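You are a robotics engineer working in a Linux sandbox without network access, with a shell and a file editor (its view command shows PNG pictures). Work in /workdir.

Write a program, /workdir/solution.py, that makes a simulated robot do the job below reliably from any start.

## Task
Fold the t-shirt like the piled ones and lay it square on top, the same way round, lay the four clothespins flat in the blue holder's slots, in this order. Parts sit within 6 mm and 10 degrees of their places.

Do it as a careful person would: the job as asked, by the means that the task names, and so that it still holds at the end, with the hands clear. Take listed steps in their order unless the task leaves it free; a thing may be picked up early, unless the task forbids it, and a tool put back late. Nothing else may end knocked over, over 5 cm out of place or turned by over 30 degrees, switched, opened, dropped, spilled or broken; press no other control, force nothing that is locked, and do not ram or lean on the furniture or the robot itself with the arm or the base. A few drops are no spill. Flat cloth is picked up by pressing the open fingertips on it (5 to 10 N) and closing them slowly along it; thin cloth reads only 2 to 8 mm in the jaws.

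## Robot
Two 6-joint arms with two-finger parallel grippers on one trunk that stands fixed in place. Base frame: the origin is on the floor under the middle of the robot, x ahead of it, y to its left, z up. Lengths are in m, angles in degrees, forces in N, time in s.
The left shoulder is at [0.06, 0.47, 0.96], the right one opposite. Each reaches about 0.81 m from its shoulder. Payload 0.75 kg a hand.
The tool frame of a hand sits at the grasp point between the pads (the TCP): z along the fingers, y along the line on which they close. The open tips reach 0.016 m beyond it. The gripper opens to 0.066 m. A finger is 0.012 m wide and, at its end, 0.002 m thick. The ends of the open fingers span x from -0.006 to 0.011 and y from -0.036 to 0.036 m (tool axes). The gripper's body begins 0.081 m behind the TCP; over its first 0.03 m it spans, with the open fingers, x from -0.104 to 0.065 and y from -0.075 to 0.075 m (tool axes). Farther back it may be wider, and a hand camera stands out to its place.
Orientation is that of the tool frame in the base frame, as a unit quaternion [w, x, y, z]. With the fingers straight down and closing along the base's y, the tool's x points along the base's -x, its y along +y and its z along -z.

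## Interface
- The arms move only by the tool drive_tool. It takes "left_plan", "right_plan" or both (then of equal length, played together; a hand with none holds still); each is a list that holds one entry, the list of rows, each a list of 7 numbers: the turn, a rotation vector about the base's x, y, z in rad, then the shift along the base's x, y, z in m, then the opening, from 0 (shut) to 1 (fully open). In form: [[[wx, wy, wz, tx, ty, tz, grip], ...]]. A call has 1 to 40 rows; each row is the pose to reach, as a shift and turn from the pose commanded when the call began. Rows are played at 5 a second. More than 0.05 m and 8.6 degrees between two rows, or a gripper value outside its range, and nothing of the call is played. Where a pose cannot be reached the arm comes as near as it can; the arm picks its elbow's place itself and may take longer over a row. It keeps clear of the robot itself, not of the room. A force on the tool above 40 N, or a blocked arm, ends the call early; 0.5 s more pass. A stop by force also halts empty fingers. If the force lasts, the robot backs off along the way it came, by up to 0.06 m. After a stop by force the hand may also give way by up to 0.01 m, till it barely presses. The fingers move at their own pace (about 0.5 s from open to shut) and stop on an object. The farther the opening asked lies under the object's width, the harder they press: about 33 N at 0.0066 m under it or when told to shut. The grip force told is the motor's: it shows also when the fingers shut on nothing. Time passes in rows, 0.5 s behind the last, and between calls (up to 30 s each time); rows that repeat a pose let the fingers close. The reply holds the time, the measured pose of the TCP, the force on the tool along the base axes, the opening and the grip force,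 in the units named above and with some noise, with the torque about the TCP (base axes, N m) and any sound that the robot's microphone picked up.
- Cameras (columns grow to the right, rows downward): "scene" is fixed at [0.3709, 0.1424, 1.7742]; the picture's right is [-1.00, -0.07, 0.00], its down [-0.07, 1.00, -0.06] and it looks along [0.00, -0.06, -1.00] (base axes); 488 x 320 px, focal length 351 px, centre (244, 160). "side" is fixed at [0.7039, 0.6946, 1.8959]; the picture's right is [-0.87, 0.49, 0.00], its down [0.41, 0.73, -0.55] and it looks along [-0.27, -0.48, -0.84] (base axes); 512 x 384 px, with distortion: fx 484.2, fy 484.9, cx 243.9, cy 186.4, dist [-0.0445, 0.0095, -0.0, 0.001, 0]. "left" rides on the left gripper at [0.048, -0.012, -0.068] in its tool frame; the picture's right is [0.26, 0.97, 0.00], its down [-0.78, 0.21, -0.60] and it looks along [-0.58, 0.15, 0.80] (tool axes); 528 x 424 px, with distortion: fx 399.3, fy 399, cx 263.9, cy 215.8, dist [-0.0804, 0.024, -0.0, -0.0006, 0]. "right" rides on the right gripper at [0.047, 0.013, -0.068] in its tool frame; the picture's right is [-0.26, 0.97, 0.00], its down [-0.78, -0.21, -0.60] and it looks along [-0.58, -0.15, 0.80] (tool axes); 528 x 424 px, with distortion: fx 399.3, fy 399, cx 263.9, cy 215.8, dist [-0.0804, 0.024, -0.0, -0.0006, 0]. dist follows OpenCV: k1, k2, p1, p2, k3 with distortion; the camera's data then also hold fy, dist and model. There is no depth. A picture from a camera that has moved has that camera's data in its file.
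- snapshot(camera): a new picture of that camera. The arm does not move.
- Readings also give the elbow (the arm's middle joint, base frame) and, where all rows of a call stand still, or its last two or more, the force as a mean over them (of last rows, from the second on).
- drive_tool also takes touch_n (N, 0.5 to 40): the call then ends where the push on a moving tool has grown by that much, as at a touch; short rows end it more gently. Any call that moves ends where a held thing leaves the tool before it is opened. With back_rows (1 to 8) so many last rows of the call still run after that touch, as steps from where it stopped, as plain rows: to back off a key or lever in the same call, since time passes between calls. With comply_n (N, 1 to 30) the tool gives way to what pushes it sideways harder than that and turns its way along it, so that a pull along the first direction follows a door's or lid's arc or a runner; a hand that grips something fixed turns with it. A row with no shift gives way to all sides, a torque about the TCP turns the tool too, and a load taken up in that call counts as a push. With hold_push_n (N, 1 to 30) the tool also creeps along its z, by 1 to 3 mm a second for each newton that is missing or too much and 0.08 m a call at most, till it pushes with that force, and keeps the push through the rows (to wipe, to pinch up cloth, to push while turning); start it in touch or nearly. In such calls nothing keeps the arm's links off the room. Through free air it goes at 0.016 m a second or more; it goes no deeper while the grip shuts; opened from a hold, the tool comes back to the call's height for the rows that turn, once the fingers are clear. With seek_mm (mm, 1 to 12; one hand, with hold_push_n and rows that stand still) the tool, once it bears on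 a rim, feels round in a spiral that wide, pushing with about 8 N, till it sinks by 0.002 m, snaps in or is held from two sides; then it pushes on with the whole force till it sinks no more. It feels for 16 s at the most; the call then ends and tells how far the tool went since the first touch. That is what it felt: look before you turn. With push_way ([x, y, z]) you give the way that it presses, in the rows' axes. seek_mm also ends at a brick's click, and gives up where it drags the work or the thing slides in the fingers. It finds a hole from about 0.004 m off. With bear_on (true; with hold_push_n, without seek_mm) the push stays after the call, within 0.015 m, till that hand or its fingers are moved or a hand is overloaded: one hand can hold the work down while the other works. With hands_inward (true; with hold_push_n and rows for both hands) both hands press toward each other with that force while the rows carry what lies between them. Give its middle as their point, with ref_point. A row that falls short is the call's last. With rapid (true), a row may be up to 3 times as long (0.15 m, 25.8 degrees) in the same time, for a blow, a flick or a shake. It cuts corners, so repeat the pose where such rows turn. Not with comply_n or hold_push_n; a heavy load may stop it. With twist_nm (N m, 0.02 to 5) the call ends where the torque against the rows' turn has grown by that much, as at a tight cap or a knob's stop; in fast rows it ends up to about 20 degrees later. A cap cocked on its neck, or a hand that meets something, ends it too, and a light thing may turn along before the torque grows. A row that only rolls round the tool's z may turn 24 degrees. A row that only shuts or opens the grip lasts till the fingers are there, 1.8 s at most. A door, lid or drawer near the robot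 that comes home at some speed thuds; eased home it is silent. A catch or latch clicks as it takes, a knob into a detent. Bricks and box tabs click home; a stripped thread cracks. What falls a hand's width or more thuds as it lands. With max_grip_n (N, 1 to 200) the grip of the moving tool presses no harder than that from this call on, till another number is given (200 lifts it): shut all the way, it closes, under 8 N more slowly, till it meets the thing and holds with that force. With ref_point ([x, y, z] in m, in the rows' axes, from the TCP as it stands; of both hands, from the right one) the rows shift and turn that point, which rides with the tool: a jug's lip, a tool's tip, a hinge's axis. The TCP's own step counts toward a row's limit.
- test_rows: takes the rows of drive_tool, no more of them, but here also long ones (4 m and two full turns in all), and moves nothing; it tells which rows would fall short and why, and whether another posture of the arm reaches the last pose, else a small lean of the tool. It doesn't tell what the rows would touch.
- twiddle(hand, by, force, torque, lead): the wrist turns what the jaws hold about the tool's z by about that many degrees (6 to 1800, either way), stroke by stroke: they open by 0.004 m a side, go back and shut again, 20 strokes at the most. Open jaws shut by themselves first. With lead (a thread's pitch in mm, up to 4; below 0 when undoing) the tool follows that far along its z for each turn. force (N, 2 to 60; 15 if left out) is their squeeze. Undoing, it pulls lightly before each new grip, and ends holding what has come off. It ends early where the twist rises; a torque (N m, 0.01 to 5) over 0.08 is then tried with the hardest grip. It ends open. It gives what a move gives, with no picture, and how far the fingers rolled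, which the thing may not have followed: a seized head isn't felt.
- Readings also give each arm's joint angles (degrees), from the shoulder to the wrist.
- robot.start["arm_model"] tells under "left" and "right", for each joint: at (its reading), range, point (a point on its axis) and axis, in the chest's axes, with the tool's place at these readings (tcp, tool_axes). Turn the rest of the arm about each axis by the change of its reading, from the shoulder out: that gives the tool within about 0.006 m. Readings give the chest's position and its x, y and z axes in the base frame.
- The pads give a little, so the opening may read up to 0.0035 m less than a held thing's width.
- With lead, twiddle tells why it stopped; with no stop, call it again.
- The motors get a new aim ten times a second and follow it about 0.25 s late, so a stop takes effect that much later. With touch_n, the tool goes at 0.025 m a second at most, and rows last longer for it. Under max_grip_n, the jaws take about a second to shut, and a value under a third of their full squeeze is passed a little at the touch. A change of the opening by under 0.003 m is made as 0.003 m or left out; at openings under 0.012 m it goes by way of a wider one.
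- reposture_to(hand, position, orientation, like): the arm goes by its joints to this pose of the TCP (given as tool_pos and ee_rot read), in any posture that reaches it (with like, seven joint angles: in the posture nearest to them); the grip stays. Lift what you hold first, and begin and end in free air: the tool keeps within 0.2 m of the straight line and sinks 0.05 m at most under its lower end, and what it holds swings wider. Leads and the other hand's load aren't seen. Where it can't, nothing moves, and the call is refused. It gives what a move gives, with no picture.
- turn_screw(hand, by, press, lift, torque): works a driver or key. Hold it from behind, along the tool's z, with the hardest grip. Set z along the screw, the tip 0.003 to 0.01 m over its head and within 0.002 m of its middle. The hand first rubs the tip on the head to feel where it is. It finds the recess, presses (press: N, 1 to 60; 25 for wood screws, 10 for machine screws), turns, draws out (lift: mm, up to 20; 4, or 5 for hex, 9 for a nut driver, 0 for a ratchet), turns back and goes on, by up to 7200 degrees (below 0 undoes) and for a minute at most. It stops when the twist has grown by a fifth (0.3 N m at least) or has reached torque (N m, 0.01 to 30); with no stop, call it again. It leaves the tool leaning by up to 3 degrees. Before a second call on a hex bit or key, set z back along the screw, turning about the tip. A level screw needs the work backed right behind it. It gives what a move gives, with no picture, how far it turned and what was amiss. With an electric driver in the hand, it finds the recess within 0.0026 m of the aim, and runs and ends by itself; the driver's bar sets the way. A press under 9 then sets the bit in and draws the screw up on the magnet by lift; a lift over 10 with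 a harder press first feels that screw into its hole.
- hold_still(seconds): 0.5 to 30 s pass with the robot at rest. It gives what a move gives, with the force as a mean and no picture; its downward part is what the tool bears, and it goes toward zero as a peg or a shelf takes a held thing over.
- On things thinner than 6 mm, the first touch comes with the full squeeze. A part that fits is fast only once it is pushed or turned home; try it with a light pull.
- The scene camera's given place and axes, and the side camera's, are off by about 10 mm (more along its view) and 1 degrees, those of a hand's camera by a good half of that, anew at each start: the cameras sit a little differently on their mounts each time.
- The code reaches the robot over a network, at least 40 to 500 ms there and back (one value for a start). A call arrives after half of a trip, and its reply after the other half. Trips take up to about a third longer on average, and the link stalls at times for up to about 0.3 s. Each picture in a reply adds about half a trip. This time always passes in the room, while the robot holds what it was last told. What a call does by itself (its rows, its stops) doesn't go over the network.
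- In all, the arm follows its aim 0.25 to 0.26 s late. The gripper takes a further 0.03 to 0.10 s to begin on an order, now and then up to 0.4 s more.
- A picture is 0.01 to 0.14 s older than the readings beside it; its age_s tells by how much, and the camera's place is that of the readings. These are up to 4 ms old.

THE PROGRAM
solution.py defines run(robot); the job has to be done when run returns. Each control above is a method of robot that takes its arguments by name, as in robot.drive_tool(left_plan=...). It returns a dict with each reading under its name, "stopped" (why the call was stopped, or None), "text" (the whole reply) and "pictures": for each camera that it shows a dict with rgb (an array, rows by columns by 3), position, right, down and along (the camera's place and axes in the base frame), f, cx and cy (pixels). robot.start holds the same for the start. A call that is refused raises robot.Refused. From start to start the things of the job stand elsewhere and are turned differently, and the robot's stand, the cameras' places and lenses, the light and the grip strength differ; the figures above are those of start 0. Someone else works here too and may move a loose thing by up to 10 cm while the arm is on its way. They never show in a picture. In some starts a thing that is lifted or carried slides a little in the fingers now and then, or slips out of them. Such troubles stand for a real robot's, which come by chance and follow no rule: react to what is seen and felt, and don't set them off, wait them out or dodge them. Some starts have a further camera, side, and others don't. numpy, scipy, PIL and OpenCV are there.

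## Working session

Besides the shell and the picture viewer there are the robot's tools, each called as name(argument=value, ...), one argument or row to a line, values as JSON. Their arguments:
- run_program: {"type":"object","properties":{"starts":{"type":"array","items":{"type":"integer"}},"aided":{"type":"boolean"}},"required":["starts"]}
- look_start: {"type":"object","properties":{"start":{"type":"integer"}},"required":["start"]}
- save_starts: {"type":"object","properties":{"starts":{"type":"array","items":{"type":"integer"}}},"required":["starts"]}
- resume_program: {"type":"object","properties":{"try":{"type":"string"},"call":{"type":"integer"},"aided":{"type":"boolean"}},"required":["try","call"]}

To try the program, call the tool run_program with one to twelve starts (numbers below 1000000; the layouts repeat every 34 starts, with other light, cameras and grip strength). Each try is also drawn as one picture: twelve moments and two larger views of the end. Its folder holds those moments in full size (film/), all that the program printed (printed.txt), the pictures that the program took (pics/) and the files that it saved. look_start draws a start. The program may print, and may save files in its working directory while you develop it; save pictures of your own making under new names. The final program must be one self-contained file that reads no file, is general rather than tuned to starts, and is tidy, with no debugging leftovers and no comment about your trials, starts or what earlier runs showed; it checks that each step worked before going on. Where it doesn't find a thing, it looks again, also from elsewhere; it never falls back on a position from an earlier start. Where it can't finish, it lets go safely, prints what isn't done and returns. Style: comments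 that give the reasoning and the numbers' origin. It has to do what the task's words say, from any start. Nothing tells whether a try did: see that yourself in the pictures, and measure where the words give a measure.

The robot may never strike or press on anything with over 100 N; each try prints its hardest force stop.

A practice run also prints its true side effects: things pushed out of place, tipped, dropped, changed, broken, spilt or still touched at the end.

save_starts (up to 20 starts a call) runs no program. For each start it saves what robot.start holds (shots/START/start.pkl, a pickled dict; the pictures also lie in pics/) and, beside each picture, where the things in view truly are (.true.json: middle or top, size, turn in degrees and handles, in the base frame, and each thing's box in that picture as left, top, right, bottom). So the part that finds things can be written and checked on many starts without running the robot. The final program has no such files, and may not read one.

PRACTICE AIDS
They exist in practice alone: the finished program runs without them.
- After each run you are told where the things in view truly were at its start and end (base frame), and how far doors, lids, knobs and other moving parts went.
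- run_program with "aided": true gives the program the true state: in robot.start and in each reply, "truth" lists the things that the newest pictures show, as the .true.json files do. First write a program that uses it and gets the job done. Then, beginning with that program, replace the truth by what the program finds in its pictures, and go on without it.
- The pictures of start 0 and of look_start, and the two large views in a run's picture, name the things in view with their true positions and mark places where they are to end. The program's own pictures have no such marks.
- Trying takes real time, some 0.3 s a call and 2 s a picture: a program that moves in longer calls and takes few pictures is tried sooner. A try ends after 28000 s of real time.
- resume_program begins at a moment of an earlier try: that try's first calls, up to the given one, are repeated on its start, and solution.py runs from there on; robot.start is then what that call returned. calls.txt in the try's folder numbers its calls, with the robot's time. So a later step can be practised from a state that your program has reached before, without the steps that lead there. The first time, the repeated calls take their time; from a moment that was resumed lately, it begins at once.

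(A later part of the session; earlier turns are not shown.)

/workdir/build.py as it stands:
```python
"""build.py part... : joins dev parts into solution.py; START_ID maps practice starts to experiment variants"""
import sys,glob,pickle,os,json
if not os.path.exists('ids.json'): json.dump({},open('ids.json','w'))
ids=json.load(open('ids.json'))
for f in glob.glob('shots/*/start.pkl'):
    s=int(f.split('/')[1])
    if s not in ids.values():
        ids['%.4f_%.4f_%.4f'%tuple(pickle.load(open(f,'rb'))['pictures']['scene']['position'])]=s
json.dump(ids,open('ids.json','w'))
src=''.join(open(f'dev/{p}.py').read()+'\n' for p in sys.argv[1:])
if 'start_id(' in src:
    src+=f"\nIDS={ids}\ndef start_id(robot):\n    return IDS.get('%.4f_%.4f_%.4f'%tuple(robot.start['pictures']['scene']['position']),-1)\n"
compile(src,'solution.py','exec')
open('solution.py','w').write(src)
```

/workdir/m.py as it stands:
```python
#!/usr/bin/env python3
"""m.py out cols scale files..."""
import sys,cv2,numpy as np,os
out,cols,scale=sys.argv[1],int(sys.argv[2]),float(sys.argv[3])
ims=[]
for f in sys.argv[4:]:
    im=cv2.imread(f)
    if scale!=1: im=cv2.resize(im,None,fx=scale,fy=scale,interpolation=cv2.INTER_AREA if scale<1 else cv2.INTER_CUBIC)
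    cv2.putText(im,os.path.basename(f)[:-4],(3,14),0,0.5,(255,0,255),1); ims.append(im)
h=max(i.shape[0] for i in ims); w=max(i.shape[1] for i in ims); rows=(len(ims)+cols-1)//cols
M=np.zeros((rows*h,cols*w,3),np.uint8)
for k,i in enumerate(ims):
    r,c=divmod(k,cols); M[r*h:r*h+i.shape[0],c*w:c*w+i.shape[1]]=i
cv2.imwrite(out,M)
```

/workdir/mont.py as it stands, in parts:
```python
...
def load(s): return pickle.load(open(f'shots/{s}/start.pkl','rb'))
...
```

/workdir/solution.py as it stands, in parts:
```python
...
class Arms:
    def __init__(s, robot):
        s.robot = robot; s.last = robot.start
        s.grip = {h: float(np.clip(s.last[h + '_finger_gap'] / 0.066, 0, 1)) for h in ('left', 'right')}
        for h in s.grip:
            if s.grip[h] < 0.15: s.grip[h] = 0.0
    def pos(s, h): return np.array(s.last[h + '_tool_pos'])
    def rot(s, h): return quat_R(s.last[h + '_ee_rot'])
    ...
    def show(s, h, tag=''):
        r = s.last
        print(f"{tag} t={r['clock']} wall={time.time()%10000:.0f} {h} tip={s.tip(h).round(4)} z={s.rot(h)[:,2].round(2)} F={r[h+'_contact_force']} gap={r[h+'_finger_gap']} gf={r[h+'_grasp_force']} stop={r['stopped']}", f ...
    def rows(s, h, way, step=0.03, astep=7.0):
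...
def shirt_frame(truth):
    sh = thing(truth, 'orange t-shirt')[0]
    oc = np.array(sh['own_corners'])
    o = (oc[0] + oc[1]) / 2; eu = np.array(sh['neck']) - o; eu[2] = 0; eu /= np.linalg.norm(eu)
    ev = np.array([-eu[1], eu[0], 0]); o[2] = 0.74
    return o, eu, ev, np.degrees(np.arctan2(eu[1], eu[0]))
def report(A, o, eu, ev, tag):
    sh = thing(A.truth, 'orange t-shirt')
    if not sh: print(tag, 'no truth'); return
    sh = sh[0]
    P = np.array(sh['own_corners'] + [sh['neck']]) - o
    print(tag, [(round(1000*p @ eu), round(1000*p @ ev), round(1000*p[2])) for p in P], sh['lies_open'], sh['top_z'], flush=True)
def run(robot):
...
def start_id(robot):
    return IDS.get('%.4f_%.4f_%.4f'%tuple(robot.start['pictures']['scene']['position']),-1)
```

run_program(
  starts=[3,8,12,25],
  aided=true,
)

```text
start 3: the program ran to its end; ended at 24 s after 19 calls; force stops 0; side effects: none; picture: runs/005_start3/film.png
truly, at the start (base frame, m): orange t-shirt middle [0.529, 0.22, 0.742], its own corners (two of the hem, then the upper outer ends) [[0.301, 0.049, 0.742], [0.294, 0.382, 0.742], [0.639, 0.475, 0.743], [0.649, -0.03, 0.743]], the middle of its top edge [0.732, 0.224, 0.742], 100% lying open; blue holder middle [0.382, -0.278, 0.746], turned -179.0 degrees; clothespin middle [0.299, -0.152, 0.748], turned 86.0 degrees; clothespin middle [0.26, -0.214, 0.748], turned 98.0 degrees; clothespin middle [0.332, -0.046, 0.748], turned -66.0 degrees; clothespin middle [0.418, -0.129, 0.748], turned 59.0 degrees; folded orange t-shirt middle [0.617, -0.207, 0.771], turned -73.0 degrees; folded orange t-shirt middle [0.627, -0.196, 0.75], turned -76.0 degrees
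truly, at the end (base frame, m): orange t-shirt middle [0.529, 0.227, 0.742], its own corners (two of the hem, then the upper outer ends) [[0.302, 0.059, 0.742], [0.301, 0.392, 0.742], [0.634, 0.48, 0.742], [0.644, -0.023, 0.742]], the middle of its top edge [0.73, 0.23, 0.742], 100% lying open; blue holder middle [0.382, -0.278, 0.746], turned -179.0 degrees; clothespin middle [0.299, -0.152, 0.748], turned 86.0 degrees; clothespin middle [0.26, -0.214, 0.748], turned 98.0 degrees; clothespin middle [0.332, -0.046, 0.748], turned -66.0 degrees; clothespin middle [0.418, -0.129, 0.748], turned 59.0 degrees; folded orange t-shirt middle [0.617, -0.207, 0.771], turned -73.0 degrees; folded orange t-shirt middle [0.627, -0.196, 0.75], turned -76.0 degrees; mustard pot middle [0.347, 0.579, 0.757], turned 90.0 degrees; pepper pot middle [0.307, 0.634, 0.768], turned 90.0 degrees; salt pot middle [0.382, 0.634, 0.768], turned 90.0 degrees
variant A
above t=3.0 wall=5265 left tip=[0.494  0.3865 0.7926] z=[-0.01 -0.01 -1.  ] F=[-4.1, 0.8, 1.2] gap=0.0331 gf=0.0 stop=None
above2 t=4.2 wall=5265 left tip=[0.506 0.386 0.757] z=[-0.   -0.01 -1.  ] F=[-4.8, 1.4, 1.3] gap=0.0331 gf=0.0 stop=None
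touch t=6.2 wall=5271 left tip=[0.5091 0.3854 0.743 ] z=[ 0.01 -0.01 -1.  ] F=[0.5, 0.8, 2.6] gap=0.0331 gf=0.5 stop=stopped in row 6 (left hand): the force on the tool changed by as much as was asked; the commanded pose now lies on the row's line, as far along as the tool got
pinch t=9.8 wall=5290 left tip=[0.5118 0.3746 0.7428] z=[ 0.02 -0.01 -1.  ] F=[-4.5, 3.1, 7.8] gap=0.0 gf=0.8 stop=None
pinched [(3, -157, 2), (6, 177, 2), (351, 257, 2), (341, -246, 2), (435, 3, 2)] 1.0 0.747
top t=12.9 wall=5302 left tip=[0.5011 0.3111 0.7862] z=[-0.02  0.26 -0.96] F=[-5.8, 2.0, 0.4] gap=0.0 gf=1.2 stop=None
top [(1, -157, 2), (7, 176, 2), (342, 258, 2), (342, -245, 2), (433, 6, 2)] 1.0 0.748
down t=15.9 wall=5306 left tip=[0.5079 0.2608 0.7518] z=[-0.01  0.5  -0.87] F=[-6.4, 4.0, 1.1] gap=0.0 gf=1.0 stop=None
down [(1, -157, 2), (7, 176, 2), (342, 258, 2), (342, -245, 2), (433, 6, 2)] 1.0 0.748
open t=19.0 wall=5311 left tip=[0.5102 0.2281 0.7822] z=[-0.01  0.5  -0.86] F=[-6.4, 5.6, 2.1] gap=0.0258 gf=0.1 stop=None
end [(1, -157, 2), (7, 176, 2), (342, 258, 2), (342, -245, 2), (433, 6, 2)] 1.0 0.748

start 8: the program ran to its end; ended at 25 s after 19 calls; force stops 0; side effects: none; picture: runs/005_start8/film.png
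truly, at the start (base frame, m): orange t-shirt middle [0.529, 0.226, 0.742], its own corners (two of the hem, then the upper outer ends) [[0.289, 0.071, 0.742], [0.306, 0.404, 0.742], [0.656, 0.472, 0.743], [0.631, -0.032, 0.743]], the middle of its top edge [0.732, 0.216, 0.742], 100% lying open; blue holder middle [0.374, -0.328, 0.746], turned 3.0 degrees; clothespin middle [0.285, -0.097, 0.748], turned -122.0 degrees; clothespin middle [0.346, -0.082, 0.748], turned -99.0 degrees; clothespin middle [0.37, -0.189, 0.748], turned 106.0 degrees; clothespin middle [0.428, -0.154, 0.748], turned -96.0 degrees; folded orange t-shirt middle [0.666, -0.239, 0.771], turned -80.0 degrees; folded orange t-shirt middle [0.677, -0.228, 0.75], turned -83.0 degrees
truly, at the end (base frame, m): orange t-shirt middle [0.521, 0.215, 0.745], its own corners (two of the hem, then the upper outer ends) [[0.29, 0.081, 0.742], [0.377, 0.394, 0.742], [0.536, 0.404, 0.741], [0.638, -0.018, 0.742]], the middle of its top edge [0.716, 0.238, 0.742], 85% lying open; blue holder middle [0.374, -0.328, 0.746], turned 3.0 degrees; clothespin middle [0.285, -0.097, 0.748], turned -122.0 degrees; clothespin middle [0.346, -0.082, 0.748], turned -99.0 degrees; clothespin middle [0.37, -0.189, 0.748], turned 106.0 degrees; clothespin middle [0.428, -0.154, 0.748], turned -96.0 degrees; mustard pot middle [0.347, 0.579, 0.757], turned 90.0 degrees; folded orange t-shirt middle [0.666, -0.239, 0.771], turned -80.0 degrees; pepper pot middle [0.307, 0.634, 0.768], turned 90.0 degrees; salt pot middle [0.382, 0.634, 0.768], turned 90.0 degrees; folded orange t-shirt middle [0.677, -0.228, 0.75], turned -83.0 degrees
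variant B
above t=2.9 wall=5263 left tip=[0.4947 0.3869 0.7955] z=[-0.    0.02 -1.  ] F=[-4.8, 0.7, 1.5] gap=0.033 gf=0.0 stop=None
above2 t=4.2 wall=5264 left tip=[0.5064 0.3812 0.7573] z=[-0. -0. -1.] F=[-4.6, 0.0, 1.4] gap=0.033 gf=0.1 stop=None
touch t=6.3 wall=5269 left tip=[0.5089 0.3833 0.7413] z=[ 0.01 -0.01 -1.  ] F=[-1.1, -0.4, 2.3] gap=0.033 gf=0.1 stop=stopped in row 6 (left hand): the force on the tool changed by as much as was asked; the commanded pose now lies on the row's line, as far along as the tool got
pinch t=10.6 wall=5292 left tip=[0.5131 0.3828 0.741 ] z=[ 0.02 -0.   -1.  ] F=[-3.8, -0.4, 8.2] gap=0.0036 gf=20.2 stop=None
pinched [(-1, -157, 2), (17, 177, 2), (332, 256, 2), (349, -249, 2), (429, 7, 2)] 1.0 0.756
top t=13.7 wall=5311 left tip=[0.4973 0.3268 0.7911] z=[-0.01  0.26 -0.97] F=[-5.0, 1.7, 0.2] gap=0.0027 gf=33.2 stop=None
top [(0, -157, 2), (26, 175, 6), (264, 229, 2), (353, -238, 2), (419, 21, 2)] 0.94 0.801
down t=16.7 wall=5330 left tip=[0.5025 0.2628 0.7563] z=[ 0.03  0.51 -0.86] F=[-5.6, 4.0, 5.5] gap=0.0029 gf=33.2 stop=None
down [(0, -157, 2), (73, 156, 2), (231, 179, 2), (353, -238, 2), (418, 21, 2)] 0.85 0.766
open t=19.8 wall=5350 left tip=[0.5006 0.2289 0.7836] z=[ 0.03  0.51 -0.86] F=[-5.7, 4.0, 0.7] gap=0.0269 gf=0.0 stop=None
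end [(0, -157, 2), (72, 160, 2), (230, 178, 1), (353, -238, 2), (418, 21, 2)] 0.85 0.777

start 12: the program ran to its end; ended at 26 s after 19 calls; force stops 0; side effects: none; picture: runs/005_start12/film.png
truly, at the start (base frame, m): orange t-shirt middle [0.534, 0.217, 0.742], its own corners (two of the hem, then the upper outer ends) [[0.306, 0.047, 0.742], [0.3, 0.379, 0.742], [0.645, 0.471, 0.743], [0.653, -0.033, 0.743]], the middle of its top edge [0.737, 0.221, 0.742], 100% lying open; blue holder middle [0.361, -0.315, 0.746], turned -164.0 degrees; clothespin middle [0.279, -0.071, 0.748], turned 82.0 degrees; clothespin middle [0.326, -0.051, 0.748], turned -90.0 degrees; clothespin middle [0.407, -0.035, 0.748], turned 102.0 degrees; clothespin middle [0.358, -0.17, 0.748], turned -82.0 degrees; folded orange t-shirt middle [0.627, -0.218, 0.771], turned -80.0 degrees; folded orange t-shirt middle [0.638, -0.206, 0.75], turned -82.0 degrees
truly, at the end (base frame, m): orange t-shirt middle [0.534, 0.216, 0.742], its own corners (two of the hem, then the upper outer ends) [[0.305, 0.047, 0.742], [0.302, 0.379, 0.742], [0.633, 0.466, 0.741], [0.653, -0.033, 0.742]], the middle of its top edge [0.737, 0.221, 0.742], 100% lying open; blue holder middle [0.361, -0.315, 0.746], turned -164.0 degrees; clothespin middle [0.279, -0.071, 0.748], turned 82.0 degrees; clothespin middle [0.326, -0.051, 0.748], turned -90.0 degrees; clothespin middle [0.407, -0.035, 0.748], turned 102.0 degrees; clothespin middle [0.358, -0.17, 0.748], turned -82.0 degrees; folded orange t-shirt middle [0.627, -0.218, 0.771], turned -80.0 degrees; folded orange t-shirt middle [0.638, -0.206, 0.75], turned -82.0 degrees; mustard pot middle [0.347, 0.579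, 0.757], turned 90.0 degrees
variant C
above t=2.8 wall=5265 left tip=[0.5044 0.3879 0.7952] z=[ 0.01 -0.51 -0.86] F=[-3.3, -0.1, 0.8] gap=0.0231 gf=0.0 stop=None
above2 t=4.1 wall=5266 left tip=[0.5095 0.3908 0.7583] z=[ 0.01 -0.5  -0.86] F=[-4.4, 0.1, 0.9] gap=0.0231 gf=0.1 stop=None
touch t=5.9 wall=5267 left tip=[0.5099 0.3881 0.7468] z=[ 0.01 -0.5  -0.86] F=[-1.3, 0.6, 1.5] gap=0.0228 gf=0.1 stop=stopped in row 5 (left hand): the force on the tool changed by as much as was asked; the commanded pose now lies on the row's line, as far along as the tool got
pinch t=9.8 wall=5275 left tip=[0.5127 0.372  0.7403] z=[ 0.02 -0.5  -0.86] F=[-6.5, 2.9, 10.9] gap=0.0 gf=23.1 stop=None
pinched [(0, -166, 2), (1, 167, 2), (343, 251, 3), (345, -252, 2), (434, 0, 2)] 1.0 0.752
top t=13.3 wall=5291 left tip=[0.5091 0.309  0.7872] z=[-0.01 -0.   -1.  ] F=[-3.9, 1.3, 1.3] gap=0.0 gf=22.7 stop=None
top [(-1, -166, 2), (2, 167, 2), (334, 247, 1), (345, -252, 2), (434, 0, 2)] 1.0 0.753
down t=16.7 wall=5295 left tip=[0.5134 0.2575 0.7514] z=[-0.01  0.5  -0.86] F=[-4.4, 4.2, 2.1] gap=0.0 gf=22.5 stop=None
down [(-1, -166, 2), (2, 167, 2), (334, 247, 1), (345, -252, 2), (434, 0, 2)] 1.0 0.753
open t=20.5 wall=5301 left tip=[0.5162 0.2274 0.7836] z=[-0.01  0.51 -0.86] F=[-5.4, 4.7, 0.4] gap=0.0261 gf=0.1 stop=None
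end [(-1, -166, 2), (2, 166, 2), (335, 247, 1), (345, -252, 2), (434, 0, 2)] 1.0 0.753

start 25: the program ran to its end; ended at 28 s after 19 calls; force stops 0; side effects: none; picture: runs/005_start25/film.png
truly, at the start (base frame, m): orange t-shirt middle [0.518, 0.201, 0.742], its own corners (two of the hem, then the upper outer ends) [[0.287, 0.034, 0.742], [0.286, 0.367, 0.742], [0.633, 0.453, 0.743], [0.633, -0.052, 0.743]], the middle of its top edge [0.721, 0.201, 0.742], 100% lying open; blue holder middle [0.36, -0.295, 0.746], turned -93.0 degrees; clothespin middle [0.31, -0.116, 0.748], turned 73.0 degrees; clothespin middle [0.357, -0.111, 0.748], turned -92.0 degrees; clothespin middle [0.467, -0.176, 0.748], turned 113.0 degrees; clothespin middle [0.398, -0.019, 0.748], turned -155.0 degrees; folded orange t-shirt middle [0.655, -0.235, 0.771], turned -89.0 degrees; folded orange t-shirt middle [0.665, -0.231, 0.75], turned -92.0 degrees
truly, at the end (base frame, m): orange t-shirt middle [0.518, 0.182, 0.745], its own corners (two of the hem, then the upper outer ends) [[0.289, 0.045, 0.742], [0.298, 0.289, 0.748], [0.571, 0.297, 0.758], [0.636, -0.046, 0.742]], the middle of its top edge [0.72, 0.207, 0.742], 80% lying open; blue holder middle [0.36, -0.295, 0.746], turned -93.0 degrees; clothespin middle [0.31, -0.116, 0.748], turned 73.0 degrees; clothespin middle [0.357, -0.111, 0.748], turned -92.0 degrees; clothespin middle [0.467, -0.176, 0.748], turned 113.0 degrees; clothespin middle [0.398, -0.019, 0.748], turned -155.0 degrees; folded orange t-shirt middle [0.655, -0.235, 0.771], turned -89.0 degrees; mustard pot middle [0.347, 0.579, 0.757], turned 90.0 degrees; folded orange t-shirt middle [0.665, -0.231, 0.75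], turned -92.0 degrees
variant D
above t=3.7 wall=5264 left tip=[0.5694 0.4097 0.7921] z=[-0.01  0.03 -1.  ] F=[-5.2, 0.7, 0.1] gap=0.0327 gf=0.0 stop=None
above2 t=4.9 wall=5264 left tip=[0.576  0.4087 0.7605] z=[ 0.  0. -1.] F=[-3.7, -0.1, 1.6] gap=0.0327 gf=0.1 stop=None
touch t=6.8 wall=5269 left tip=[0.5777 0.4115 0.7427] z=[ 0. -0. -1.] F=[0.0, -0.2, 3.1] gap=0.0324 gf=0.1 stop=stopped in row 6 (left hand): the force on the tool changed by as much as was asked; the commanded pose now lies on the row's line, as far along as the tool got
pinch t=15.3 wall=5312 left tip=[0.5816 0.4106 0.7422] z=[ 0.02 -0.   -1.  ] F=[-5.0, 0.9, 8.4] gap=0.0046 gf=3.4 stop=None
pinched [(2, -156, 2), (11, 177, 2), (337, 246, 6), (345, -250, 2), (435, 2, 2)] 1.0 0.756
top t=18.4 wall=5328 left tip=[0.5738 0.2986 0.8289] z=[-0.08  0.26 -0.96] F=[-6.6, 3.9, 0.5] gap=0.003 gf=32.9 stop=None
top [(2, -156, 2), (8, 147, 17), (287, 129, 49), (349, -247, 2), (434, 7, 2)] 0.86 0.842
down t=20.7 wall=5341 left tip=[0.5774 0.2557 0.8323] z=[-0.06  0.31 -0.95] F=[-2.2, 0.9, 0.8] gap=0.0027 gf=33.5 stop=None
down [(2, -156, 2), (12, 87, 7), (288, 89, 56), (349, -247, 2), (433, 7, 2)] 0.79 0.846
open t=22.9 wall=5354 left tip=[0.5773 0.2554 0.8355] z=[-0.06  0.31 -0.95] F=[-1.0, 1.2, 0.9] gap=0.0267 gf=0.1 stop=None
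end [(2, -156, 2), (12, 88, 8), (285, 96, 18), (349, -247, 2), (434, 6, 2)] 0.8 0.777
```

```bash
cd /workdir; ls runs; for d in $(ls -d runs/* | tail -4); do echo $d; cut -c1-150 $d/printed.txt; done
```

```text
003_start3
004_start2
005_start12
005_start25
005_start3
005_start8
runs/005_start12
variant C
above t=2.8 wall=5265 left tip=[0.5044 0.3879 0.7952] z=[ 0.01 -0.51 -0.86] F=[-3.3, -0.1, 0.8] gap=0.0231 gf=0.0 stop=None
above2 t=4.1 wall=5266 left tip=[0.5095 0.3908 0.7583] z=[ 0.01 -0.5  -0.86] F=[-4.4, 0.1, 0.9] gap=0.0231 gf=0.1 stop=None
touch t=5.9 wall=5267 left tip=[0.5099 0.3881 0.7468] z=[ 0.01 -0.5  -0.86] F=[-1.3, 0.6, 1.5] gap=0.0228 gf=0.1 stop=stopped in row 5 (left hand): th
pinch t=9.8 wall=5275 left tip=[0.5127 0.372  0.7403] z=[ 0.02 -0.5  -0.86] F=[-6.5, 2.9, 10.9] gap=0.0 gf=23.1 stop=None
pinched [(0, -166, 2), (1, 167, 2), (343, 251, 3), (345, -252, 2), (434, 0, 2)] 1.0 0.752
top t=13.3 wall=5291 left tip=[0.5091 0.309  0.7872] z=[-0.01 -0.   -1.  ] F=[-3.9, 1.3, 1.3] gap=0.0 gf=22.7 stop=None
top [(-1, -166, 2), (2, 167, 2), (334, 247, 1), (345, -252, 2), (434, 0, 2)] 1.0 0.753
down t=16.7 wall=5295 left tip=[0.5134 0.2575 0.7514] z=[-0.01  0.5  -0.86] F=[-4.4, 4.2, 2.1] gap=0.0 gf=22.5 stop=None
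down [(-1, -166, 2), (2, 167, 2), (334, 247, 1), (345, -252, 2), (434, 0, 2)] 1.0 0.753
open t=20.5 wall=5301 left tip=[0.5162 0.2274 0.7836] z=[-0.01  0.51 -0.86] F=[-5.4, 4.7, 0.4] gap=0.0261 gf=0.1 stop=None
end [(-1, -166, 2), (2, 166, 2), (335, 247, 1), (345, -252, 2), (434, 0, 2)] 1.0 0.753
runs/005_start25
variant D
above t=3.7 wall=5264 left tip=[0.5694 0.4097 0.7921] z=[-0.01  0.03 -1.  ] F=[-5.2, 0.7, 0.1] gap=0.0327 gf=0.0 stop=None
above2 t=4.9 wall=5264 left tip=[0.576  0.4087 0.7605] z=[ 0.  0. -1.] F=[-3.7, -0.1, 1.6] gap=0.0327 gf=0.1 stop=None
touch t=6.8 wall=5269 left tip=[0.5777 0.4115 0.7427] z=[ 0. -0. -1.] F=[0.0, -0.2, 3.1] gap=0.0324 gf=0.1 stop=stopped in row 6 (left hand): the forc
pinch t=15.3 wall=5312 left tip=[0.5816 0.4106 0.7422] z=[ 0.02 -0.   -1.  ] F=[-5.0, 0.9, 8.4] gap=0.0046 gf=3.4 stop=None
pinched [(2, -156, 2), (11, 177, 2), (337, 246, 6), (345, -250, 2), (435, 2, 2)] 1.0 0.756
top t=18.4 wall=5328 left tip=[0.5738 0.2986 0.8289] z=[-0.08  0.26 -0.96] F=[-6.6, 3.9, 0.5] gap=0.003 gf=32.9 stop=None
top [(2, -156, 2), (8, 147, 17), (287, 129, 49), (349, -247, 2), (434, 7, 2)] 0.86 0.842
down t=20.7 wall=5341 left tip=[0.5774 0.2557 0.8323] z=[-0.06  0.31 -0.95] F=[-2.2, 0.9, 0.8] gap=0.0027 gf=33.5 stop=None
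down [(2, -156, 2), (12, 87, 7), (288, 89, 56), (349, -247, 2), (433, 7, 2)] 0.79 0.846
open t=22.9 wall=5354 left tip=[0.5773 0.2554 0.8355] z=[-0.06  0.31 -0.95] F=[-1.0, 1.2, 0.9] gap=0.0267 gf=0.1 stop=None
end [(2, -156, 2), (12, 88, 8), (285, 96, 18), (349, -247, 2), (434, 6, 2)] 0.8 0.777
runs/005_start3
variant A
above t=3.0 wall=5265 left tip=[0.494  0.3865 0.7926] z=[-0.01 -0.01 -1.  ] F=[-4.1, 0.8, 1.2] gap=0.0331 gf=0.0 stop=None
above2 t=4.2 wall=5265 left tip=[0.506 0.386 0.757] z=[-0.   -0.01 -1.  ] F=[-4.8, 1.4, 1.3] gap=0.0331 gf=0.0 stop=None
touch t=6.2 wall=5271 left tip=[0.5091 0.3854 0.743 ] z=[ 0.01 -0.01 -1.  ] F=[0.5, 0.8, 2.6] gap=0.0331 gf=0.5 stop=stopped in row 6 (left hand): the
pinch t=9.8 wall=5290 left tip=[0.5118 0.3746 0.7428] z=[ 0.02 -0.01 -1.  ] F=[-4.5, 3.1, 7.8] gap=0.0 gf=0.8 stop=None
pinched [(3, -157, 2), (6, 177, 2), (351, 257, 2), (341, -246, 2), (435, 3, 2)] 1.0 0.747
top t=12.9 wall=5302 left tip=[0.5011 0.3111 0.7862] z=[-0.02  0.26 -0.96] F=[-5.8, 2.0, 0.4] gap=0.0 gf=1.2 stop=None
top [(1, -157, 2), (7, 176, 2), (342, 258, 2), (342, -245, 2), (433, 6, 2)] 1.0 0.748
down t=15.9 wall=5306 left tip=[0.5079 0.2608 0.7518] z=[-0.01  0.5  -0.87] F=[-6.4, 4.0, 1.1] gap=0.0 gf=1.0 stop=None
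down [(1, -157, 2), (7, 176, 2), (342, 258, 2), (342, -245, 2), (433, 6, 2)] 1.0 0.748
open t=19.0 wall=5311 left tip=[0.5102 0.2281 0.7822] z=[-0.01  0.5  -0.86] F=[-6.4, 5.6, 2.1] gap=0.0258 gf=0.1 stop=None
end [(1, -157, 2), (7, 176, 2), (342, 258, 2), (342, -245, 2), (433, 6, 2)] 1.0 0.748
runs/005_start8
variant B
above t=2.9 wall=5263 left tip=[0.4947 0.3869 0.7955] z=[-0.    0.02 -1.  ] F=[-4.8, 0.7, 1.5] gap=0.033 gf=0.0 stop=None
above2 t=4.2 wall=5264 left tip=[0.5064 0.3812 0.7573] z=[-0. -0. -1.] F=[-4.6, 0.0, 1.4] gap=0.033 gf=0.1 stop=None
touch t=6.3 wall=5269 left tip=[0.5089 0.3833 0.7413] z=[ 0.01 -0.01 -1.  ] F=[-1.1, -0.4, 2.3] gap=0.033 gf=0.1 stop=stopped in row 6 (left hand): th
pinch t=10.6 wall=5292 left tip=[0.5131 0.3828 0.741 ] z=[ 0.02 -0.   -1.  ] F=[-3.8, -0.4, 8.2] gap=0.0036 gf=20.2 stop=None
pinched [(-1, -157, 2), (17, 177, 2), (332, 256, 2), (349, -249, 2), (429, 7, 2)] 1.0 0.756
top t=13.7 wall=5311 left tip=[0.4973 0.3268 0.7911] z=[-0.01  0.26 -0.97] F=[-5.0, 1.7, 0.2] gap=0.0027 gf=33.2 stop=None
top [(0, -157, 2), (26, 175, 6), (264, 229, 2), (353, -238, 2), (419, 21, 2)] 0.94 0.801
down t=16.7 wall=5330 left tip=[0.5025 0.2628 0.7563] z=[ 0.03  0.51 -0.86] F=[-5.6, 4.0, 5.5] gap=0.0029 gf=33.2 stop=None
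down [(0, -157, 2), (73, 156, 2), (231, 179, 2), (353, -238, 2), (418, 21, 2)] 0.85 0.766
open t=19.8 wall=5350 left tip=[0.5006 0.2289 0.7836] z=[ 0.03  0.51 -0.86] F=[-5.7, 4.0, 0.7] gap=0.0269 gf=0.0 stop=None
end [(0, -157, 2), (72, 160, 2), (230, 178, 1), (353, -238, 2), (418, 21, 2)] 0.85 0.777
```

```bash
cd /workdir; ls runs/005_start25/pics | grep png | tr '\n' ' '; f=""; for s in 3 8 12 25; do f="$f $(ls runs/005_start$s/pics/*left.png | tail -n +2 | sed -n '1p;2p;3p;4p;6p')"; done; ./m.py pics/a.png 5 0.6 $f
```

```text
000_left.png 000_right.png 000_scene.png 000_side.png 005_left.png 008_left.png 009_scene.png 011_left.png 012_side.png 014_left.png 015_side.png 018_left.png 021_left.png 022_side.png 023_scene.png 
```

View /workdir/pics/a.png

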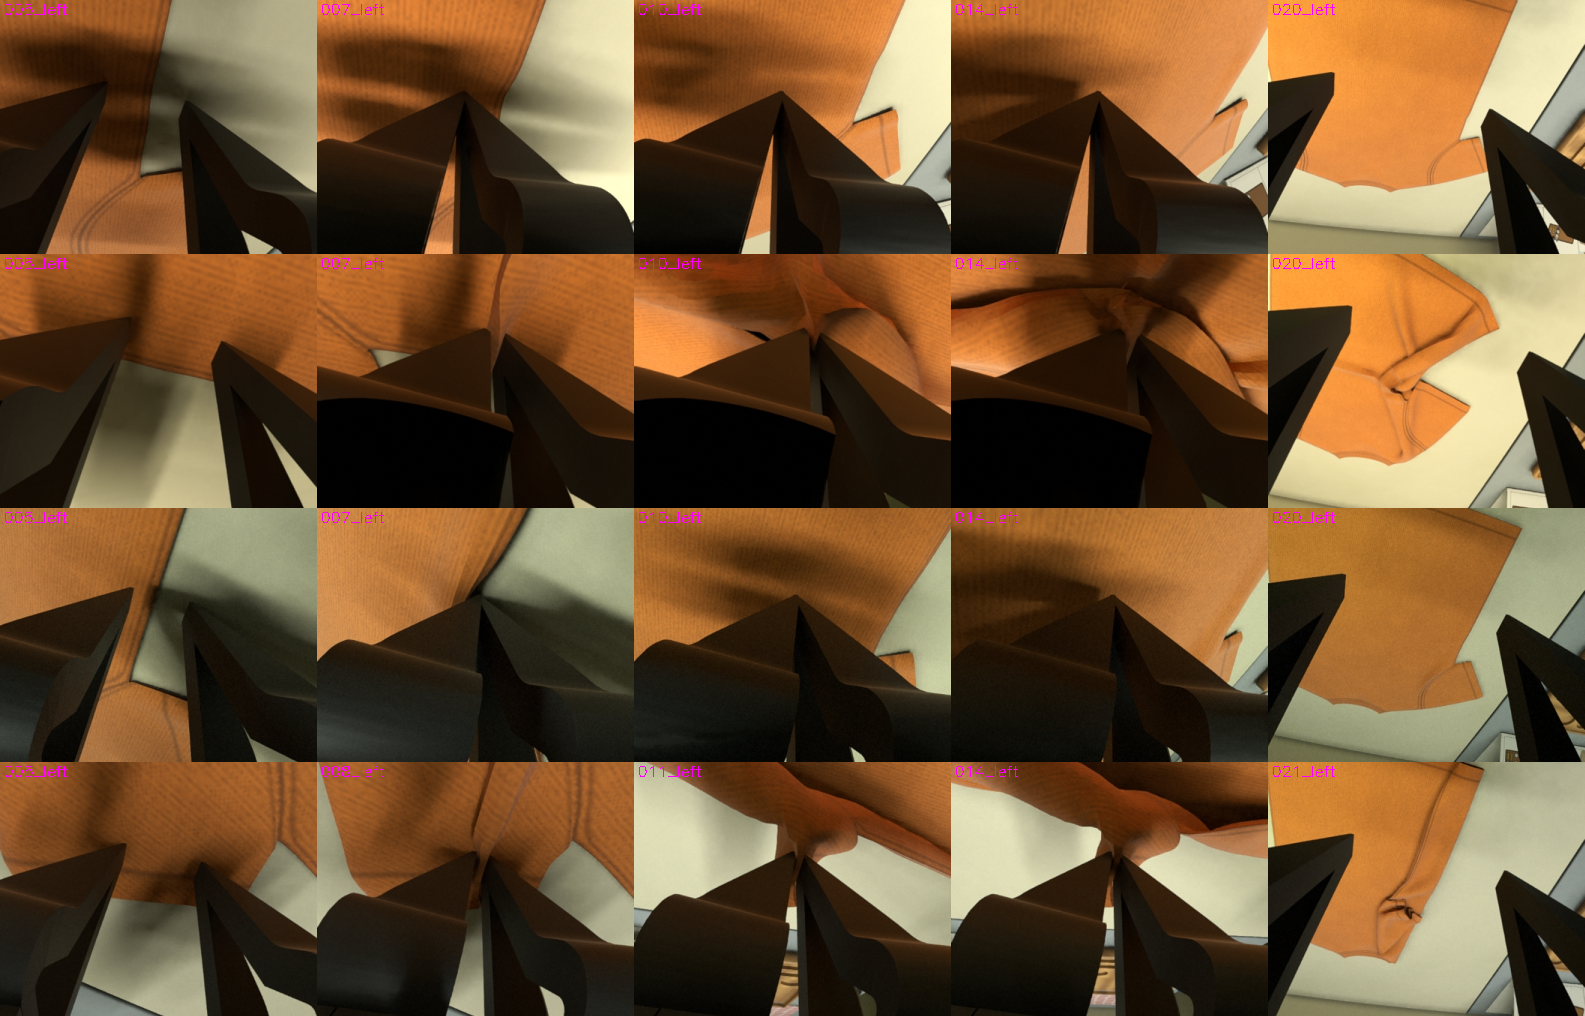

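```bash
cd /workdir
python3 - <<'E'
import json
for s in (0,34,1,35):
    print(s,[(t['name'],t['centre']) for t in json.load(open(f'/workdir/shots/{s}/pics/000_scene.true.json'))['things']][:3])
E
cat > dev/base.py <<'E'
import time, json, pickle
import numpy as np, cv2
from scipy.spatial.transform import Rotation as Rot

LOG = open('log.txt', 'w')
def log(*a): print(*a, file=LOG, flush=True)
EZ = np.array([0, 0, 1.0])
DOWN = np.diag([-1.0, 1.0, -1.0])
SHOULDER = {'left': np.array([0.06, 0.47, 0.96]), 'right': np.array([0.06, -0.47, 0.96])}
def rz(d): return Rot.from_euler('z', d, degrees=True).as_matrix()
def hd(d): return np.array([np.cos(np.radians(d)), np.sin(np.radians(d)), 0.0])
def heading(v): return float(np.degrees(np.arctan2(v[1], v[0])))
def wrap(a, p=360.0): return (a + p / 2) % p - p / 2
def quat_R(q): return Rot.from_quat([q[1], q[2], q[3], q[0]]).as_matrix()
def lean_R(lean, toward): return Rot.from_rotvec(hd(toward - 90) * np.radians(lean)).as_matrix()
def tool_R(yaw=0.0, lean=0.0, toward=None):
    return lean_R(lean, yaw if toward is None else toward) @ rz(yaw) @ DOWN
def slerp(R0, R1, f): return Rot.from_rotvec(Rot.from_matrix(R1 @ R0.T).as_rotvec() * f).as_matrix() @ R0
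def spare(h, tip, R):
    w = np.asarray(tip) - R[:, 2] * 0.216 - SHOULDER[h]
    r, z = np.hypot(w[0], w[1]), w[2]
    if z < 0.09: return 0.302 + np.sqrt(max(0.09 - (z - 0.046) ** 2, 0)) - r - 0.004
    return 0.598 - np.hypot(r, z)
def reachable(h, tip, R, margin=0.015):
    a = heading(np.asarray(tip) - SHOULDER[h])
    for lean in np.arange(0, 60, 1.0):
        R1 = lean_R(lean, a) @ R
        if spare(h, tip, R1) >= margin: break
    return R1

class Arms:
    def __init__(s, robot):
        s.robot = robot; s.last = robot.start; s.n = 0
        s.grip = {h: float(np.clip(s.last[h + '_finger_gap'] / 0.066, 0, 1)) for h in ('left', 'right')}
        for h in s.grip:
            if s.last[h + '_grasp_force'] > 2: s.grip[h] = 0.0
        s.truth = s.last.get('truth')
    def pos(s, h): return np.array(s.last[h + '_tool_pos'])
    def rot(s, h): return quat_R(s.last[h + '_ee_rot'])
    def tip(s, h): return s.pos(h) + s.rot(h)[:, 2] * 0.016
    def gap(s, h): return s.last[h + '_finger_gap']
    def show(s, h, tag=''):
        r = s.last
        log(f"{tag} #{s.n} t={r['clock']} w={time.time()%10000:.0f} {h[0]} tip={s.tip(h).round(4)} z={s.rot(h)[:,2].round(2)} F={r[h+'_contact_force']} gap={r[h+'_finger_gap']} gf={r[h+'_grasp_force']} {(r['stopped'] or '')[:70]}")
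    def rows(s, h, way, step=0.03, astep=7.0):
        t, R, g = s.tip(h), s.rot(h), s.grip[h]
        out = []
        for w in way:
            t1 = t if w[0] is None else np.array(w[0], float)
            R1 = R if len(w) < 2 or w[1] is None else w[1]
            g1 = g if len(w) < 3 or w[2] is None else w[2]
            rv = Rot.from_matrix(R1 @ R.T).as_rotvec()
            n = max(1, int(np.ceil(np.linalg.norm(t1 - t) / step)), int(np.ceil(np.degrees(np.linalg.norm(rv)) / astep)))
            for k in range(1, n + 1):
                f = k / n
                Rk = Rot.from_rotvec(rv * f).as_matrix() @ R
                out.append((t + (t1 - t) * f - Rk[:, 2] * 0.016, Rk, g + (g1 - g) * f))
            t, R, g = t1, R1, g1
        return out
    def play(s, plans, **kw):
        n = max(len(v) for v in plans.values())
        plans = {h: v + [v[-1]] * (n - len(v)) for h, v in plans.items()}
        ref = {h: (s.pos(h), s.rot(h)) for h in plans}
        for i in range(0, n, 40):
            args = {}
            for h, v in plans.items():
                p0, R0 = ref[h]
                args[h + '_plan'] = [[[*map(float, Rot.from_matrix(R @ R0.T).as_rotvec()), *map(float, p - p0), float(np.clip(g,0,1))] for p, R, g in v[i:i + 40]]]
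                ref[h] = v[i:i + 40][-1][:2]; s.grip[h] = v[i:i + 40][-1][2]
            s.last = s.robot.drive_tool(**args, **kw); s.n += 1
            extra = [l for l in s.last['text'].split('\n') if ':' not in l[:32] and 'joints allow' not in l and 'as much as was asked' not in l]
            if extra: log('   text:', ' | '.join(extra)[:300])
            if s.last['stopped']: break
        return s.last
    def go(s, h, way, step=0.04, astep=8.0, **kw):
        return s.play({h: s.rows(h, way, step, astep)}, **kw)
    def raw(s, h, rows, **kw):
        s.last = s.robot.drive_tool(**{h + '_plan': [[list(map(float, r)) for r in rows]]}, **kw); s.n += 1
        s.grip[h] = rows[-1][6]
        return s.last
    def snap(s, cam, tag=None):
        r = s.robot.snapshot(camera=cam); s.n += 1
        s.truth = r.get('truth')
        p = r['pictures'][cam]
        if tag:
            pickle.dump(dict(pic=p, truth=s.truth, read={k: v for k, v in s.last.items() if k not in ('pictures', 'truth', 'text')}), open(f'{tag}_{cam}.pkl', 'wb'))
        return p
def thing(truth, name):
    if isinstance(truth, dict): truth = truth['things']
    return [t for t in truth or [] if t['name'] == name]

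class Frame:
    def __init__(s, o, yaw): s.o, s.yaw, s.eu, s.ev = np.array([o[0], o[1], 0.74]), yaw, hd(yaw), hd(yaw + 90)
    def __call__(s, u, v, z=0.0): return s.o + s.eu * u + s.ev * v + EZ * z
    def uv(s, p): return np.array([(p - s.o) @ s.eu, (p - s.o) @ s.ev, p[2] - s.o[2]])
def true_frame(truth):
    sh = thing(truth, 'orange t-shirt')[0]
    oc = np.array(sh['own_corners']); o = (oc[0] + oc[1]) / 2
    return Frame(o, heading(np.array(sh['neck']) - o))
def report(A, S, tag):
    sh = thing(A.truth, 'orange t-shirt')
    if not sh: log(tag, 'no truth'); return
    sh = sh[0]
    log('>>', tag, [tuple(int(round(1000 * x)) for x in S.uv(np.array(p))) for p in sh['own_corners'] + [sh['neck']]], sh['lies_open'], sh['top_z'])

def touch_down(A, h, c, R, op, top=0.0):
    """c: point on the surface"""
    A.go(h, [(c + EZ * 0.05, R, op)])
    A.go(h, [(c + EZ * (0.015 + top), R, op)])
    d = c - A.tip(h)
    A.raw(h, [[0, 0, 0, d[0], d[1], -0.005 * k, op] for k in range(1, 9)], touch_n=3); A.show(h, 'touch')
def pinch(A, h, op, push=6, n=5):
    wig = A.rot(h)[:, 0] * [1, 1, 0] * 0.0003
    A.raw(h, [[0, 0, 0, 0, 0, 0, op]] * 2 + [[0, 0, 0, *(wig * (k % 2 * 2 - 1)), op * (1 - k / n)] for k in range(1, n + 1)] + [[0, 0, 0, *(wig * 0), 0]], hold_push_n=push, push_way=[0, 0, -1]); A.show(h, 'pinch')
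E
cat > dev/e3.py <<'E'
V = {  # s along cuff, inset, opening, closing turn, lean0, lean1, arc, end height
 9:  (0.5, 0.012, 0.45, 27, 0, 0, 0.8, 0.015),
 18: (0.5, 0.012, 0.45, 27, 30, 30, 0.8, 0.015),
 33: (0.5, 0.012, 0.45, 0, 30, 35, 0.55, 0.015),
 30: (0.25, 0.012, 0.45, 27, 0, 20, 0.8, 0.015),
 6:  (0.25, 0.012, 0.45, 27, 30, 20, 0.55, 0.015),
 24: (0.75, 0.012, 0.45, 27, 0, 20, 0.8, 0.015),
 17: (0.5, 0.012, 0.35, 27, 0, 0, 0.95, 0.015),
 20: (0.5, 0.012, 0.45, 27, 0, 0, 0.4, 0.015),
}
def side_fold(A, S, sg, s, inset, op, turn, lean0, lean1, arc, zend, F=0.0945, tag='L'):
    h = 'left'
    c = np.array([0.25, 0.203]) * (1 - s) + np.array([0.346, 0.2525]) * s + inset * np.array([0.458, -0.889])
    u, w = c
    R0 = tool_R(S.yaw + sg * (turn - 90), lean0)
    R1 = tool_R(S.yaw + sg * (-turn - 90), -lean1)
    log('spare', spare(h, S(u, sg * w), R0))
    touch_down(A, h, S(u, sg * w), R0, op)
    A.snap(h, tag + '0')
    pinch(A, h, op)
    r = w - F
    def way(a0, a1):
        out = []
        for a in np.arange(a0, a1 + 1, 15):
            p = S(u, sg * (F + r * np.cos(np.radians(a))), arc * r * np.sin(np.radians(a)) + zend)
            out.append((p, reachable(h, p, slerp(R0, R1, a / 180))))
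        return out
    A.go(h, way(15, 90)); A.show(h, 'top')
    A.snap('side', tag + '1'); report(A, S, 'top')
    A.go(h, way(105, 165)); A.go(h, way(180, 180)); A.show(h, 'down')
    A.snap(h, tag + '2'); A.snap('side', tag + '2'); report(A, S, 'down')
    A.raw(h, [[0,0,0,0,0,0,op]] + [[0,0,0,*(-sg * S.ev * 0.006 * k + EZ * 0.008 * k), op] for k in range(1,5)]); A.show(h, 'open')
def view(A, S, tag, u=0.25, v=0.0):
    h = 'left'
    R = tool_R(S.yaw - 15, -5)
    p = S(u - 0.12, v, 0.36)
    A.go(h, [(A.tip(h) + EZ * 0.05,), (p, reachable(h, p, R), 1)])
    A.snap(h, tag); A.snap('scene', tag); report(A, S, tag)
def run(robot):
    A = Arms(robot)
    S = true_frame(robot.start['truth'])
    v = V[start_id(robot)]; log(v)
    view(A, S, 'V0')
    side_fold(A, S, 1, *v)
    view(A, S, 'V1')
E
python3 build.py base e3
```

```text
0 [('orange t-shirt', [0.581, 0.391, 0.742]), ('blue holder', [0.405, -0.156, 0.746]), ('clothespin', [0.363, -0.016, 0.748])]
34 [('orange t-shirt', [0.581, 0.391, 0.742]), ('blue holder', [0.405, -0.156, 0.746]), ('clothespin', [0.363, -0.016, 0.748])]
1 [('orange t-shirt', [0.561, 0.237, 0.742]), ('blue holder', [0.384, -0.305, 0.746]), ('clothespin', [0.339, -0.029, 0.748])]
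35 [('orange t-shirt', [0.561, 0.237, 0.742]), ('blue holder', [0.383, -0.305, 0.746]), ('clothespin', [0.339, -0.029, 0.748])]
```

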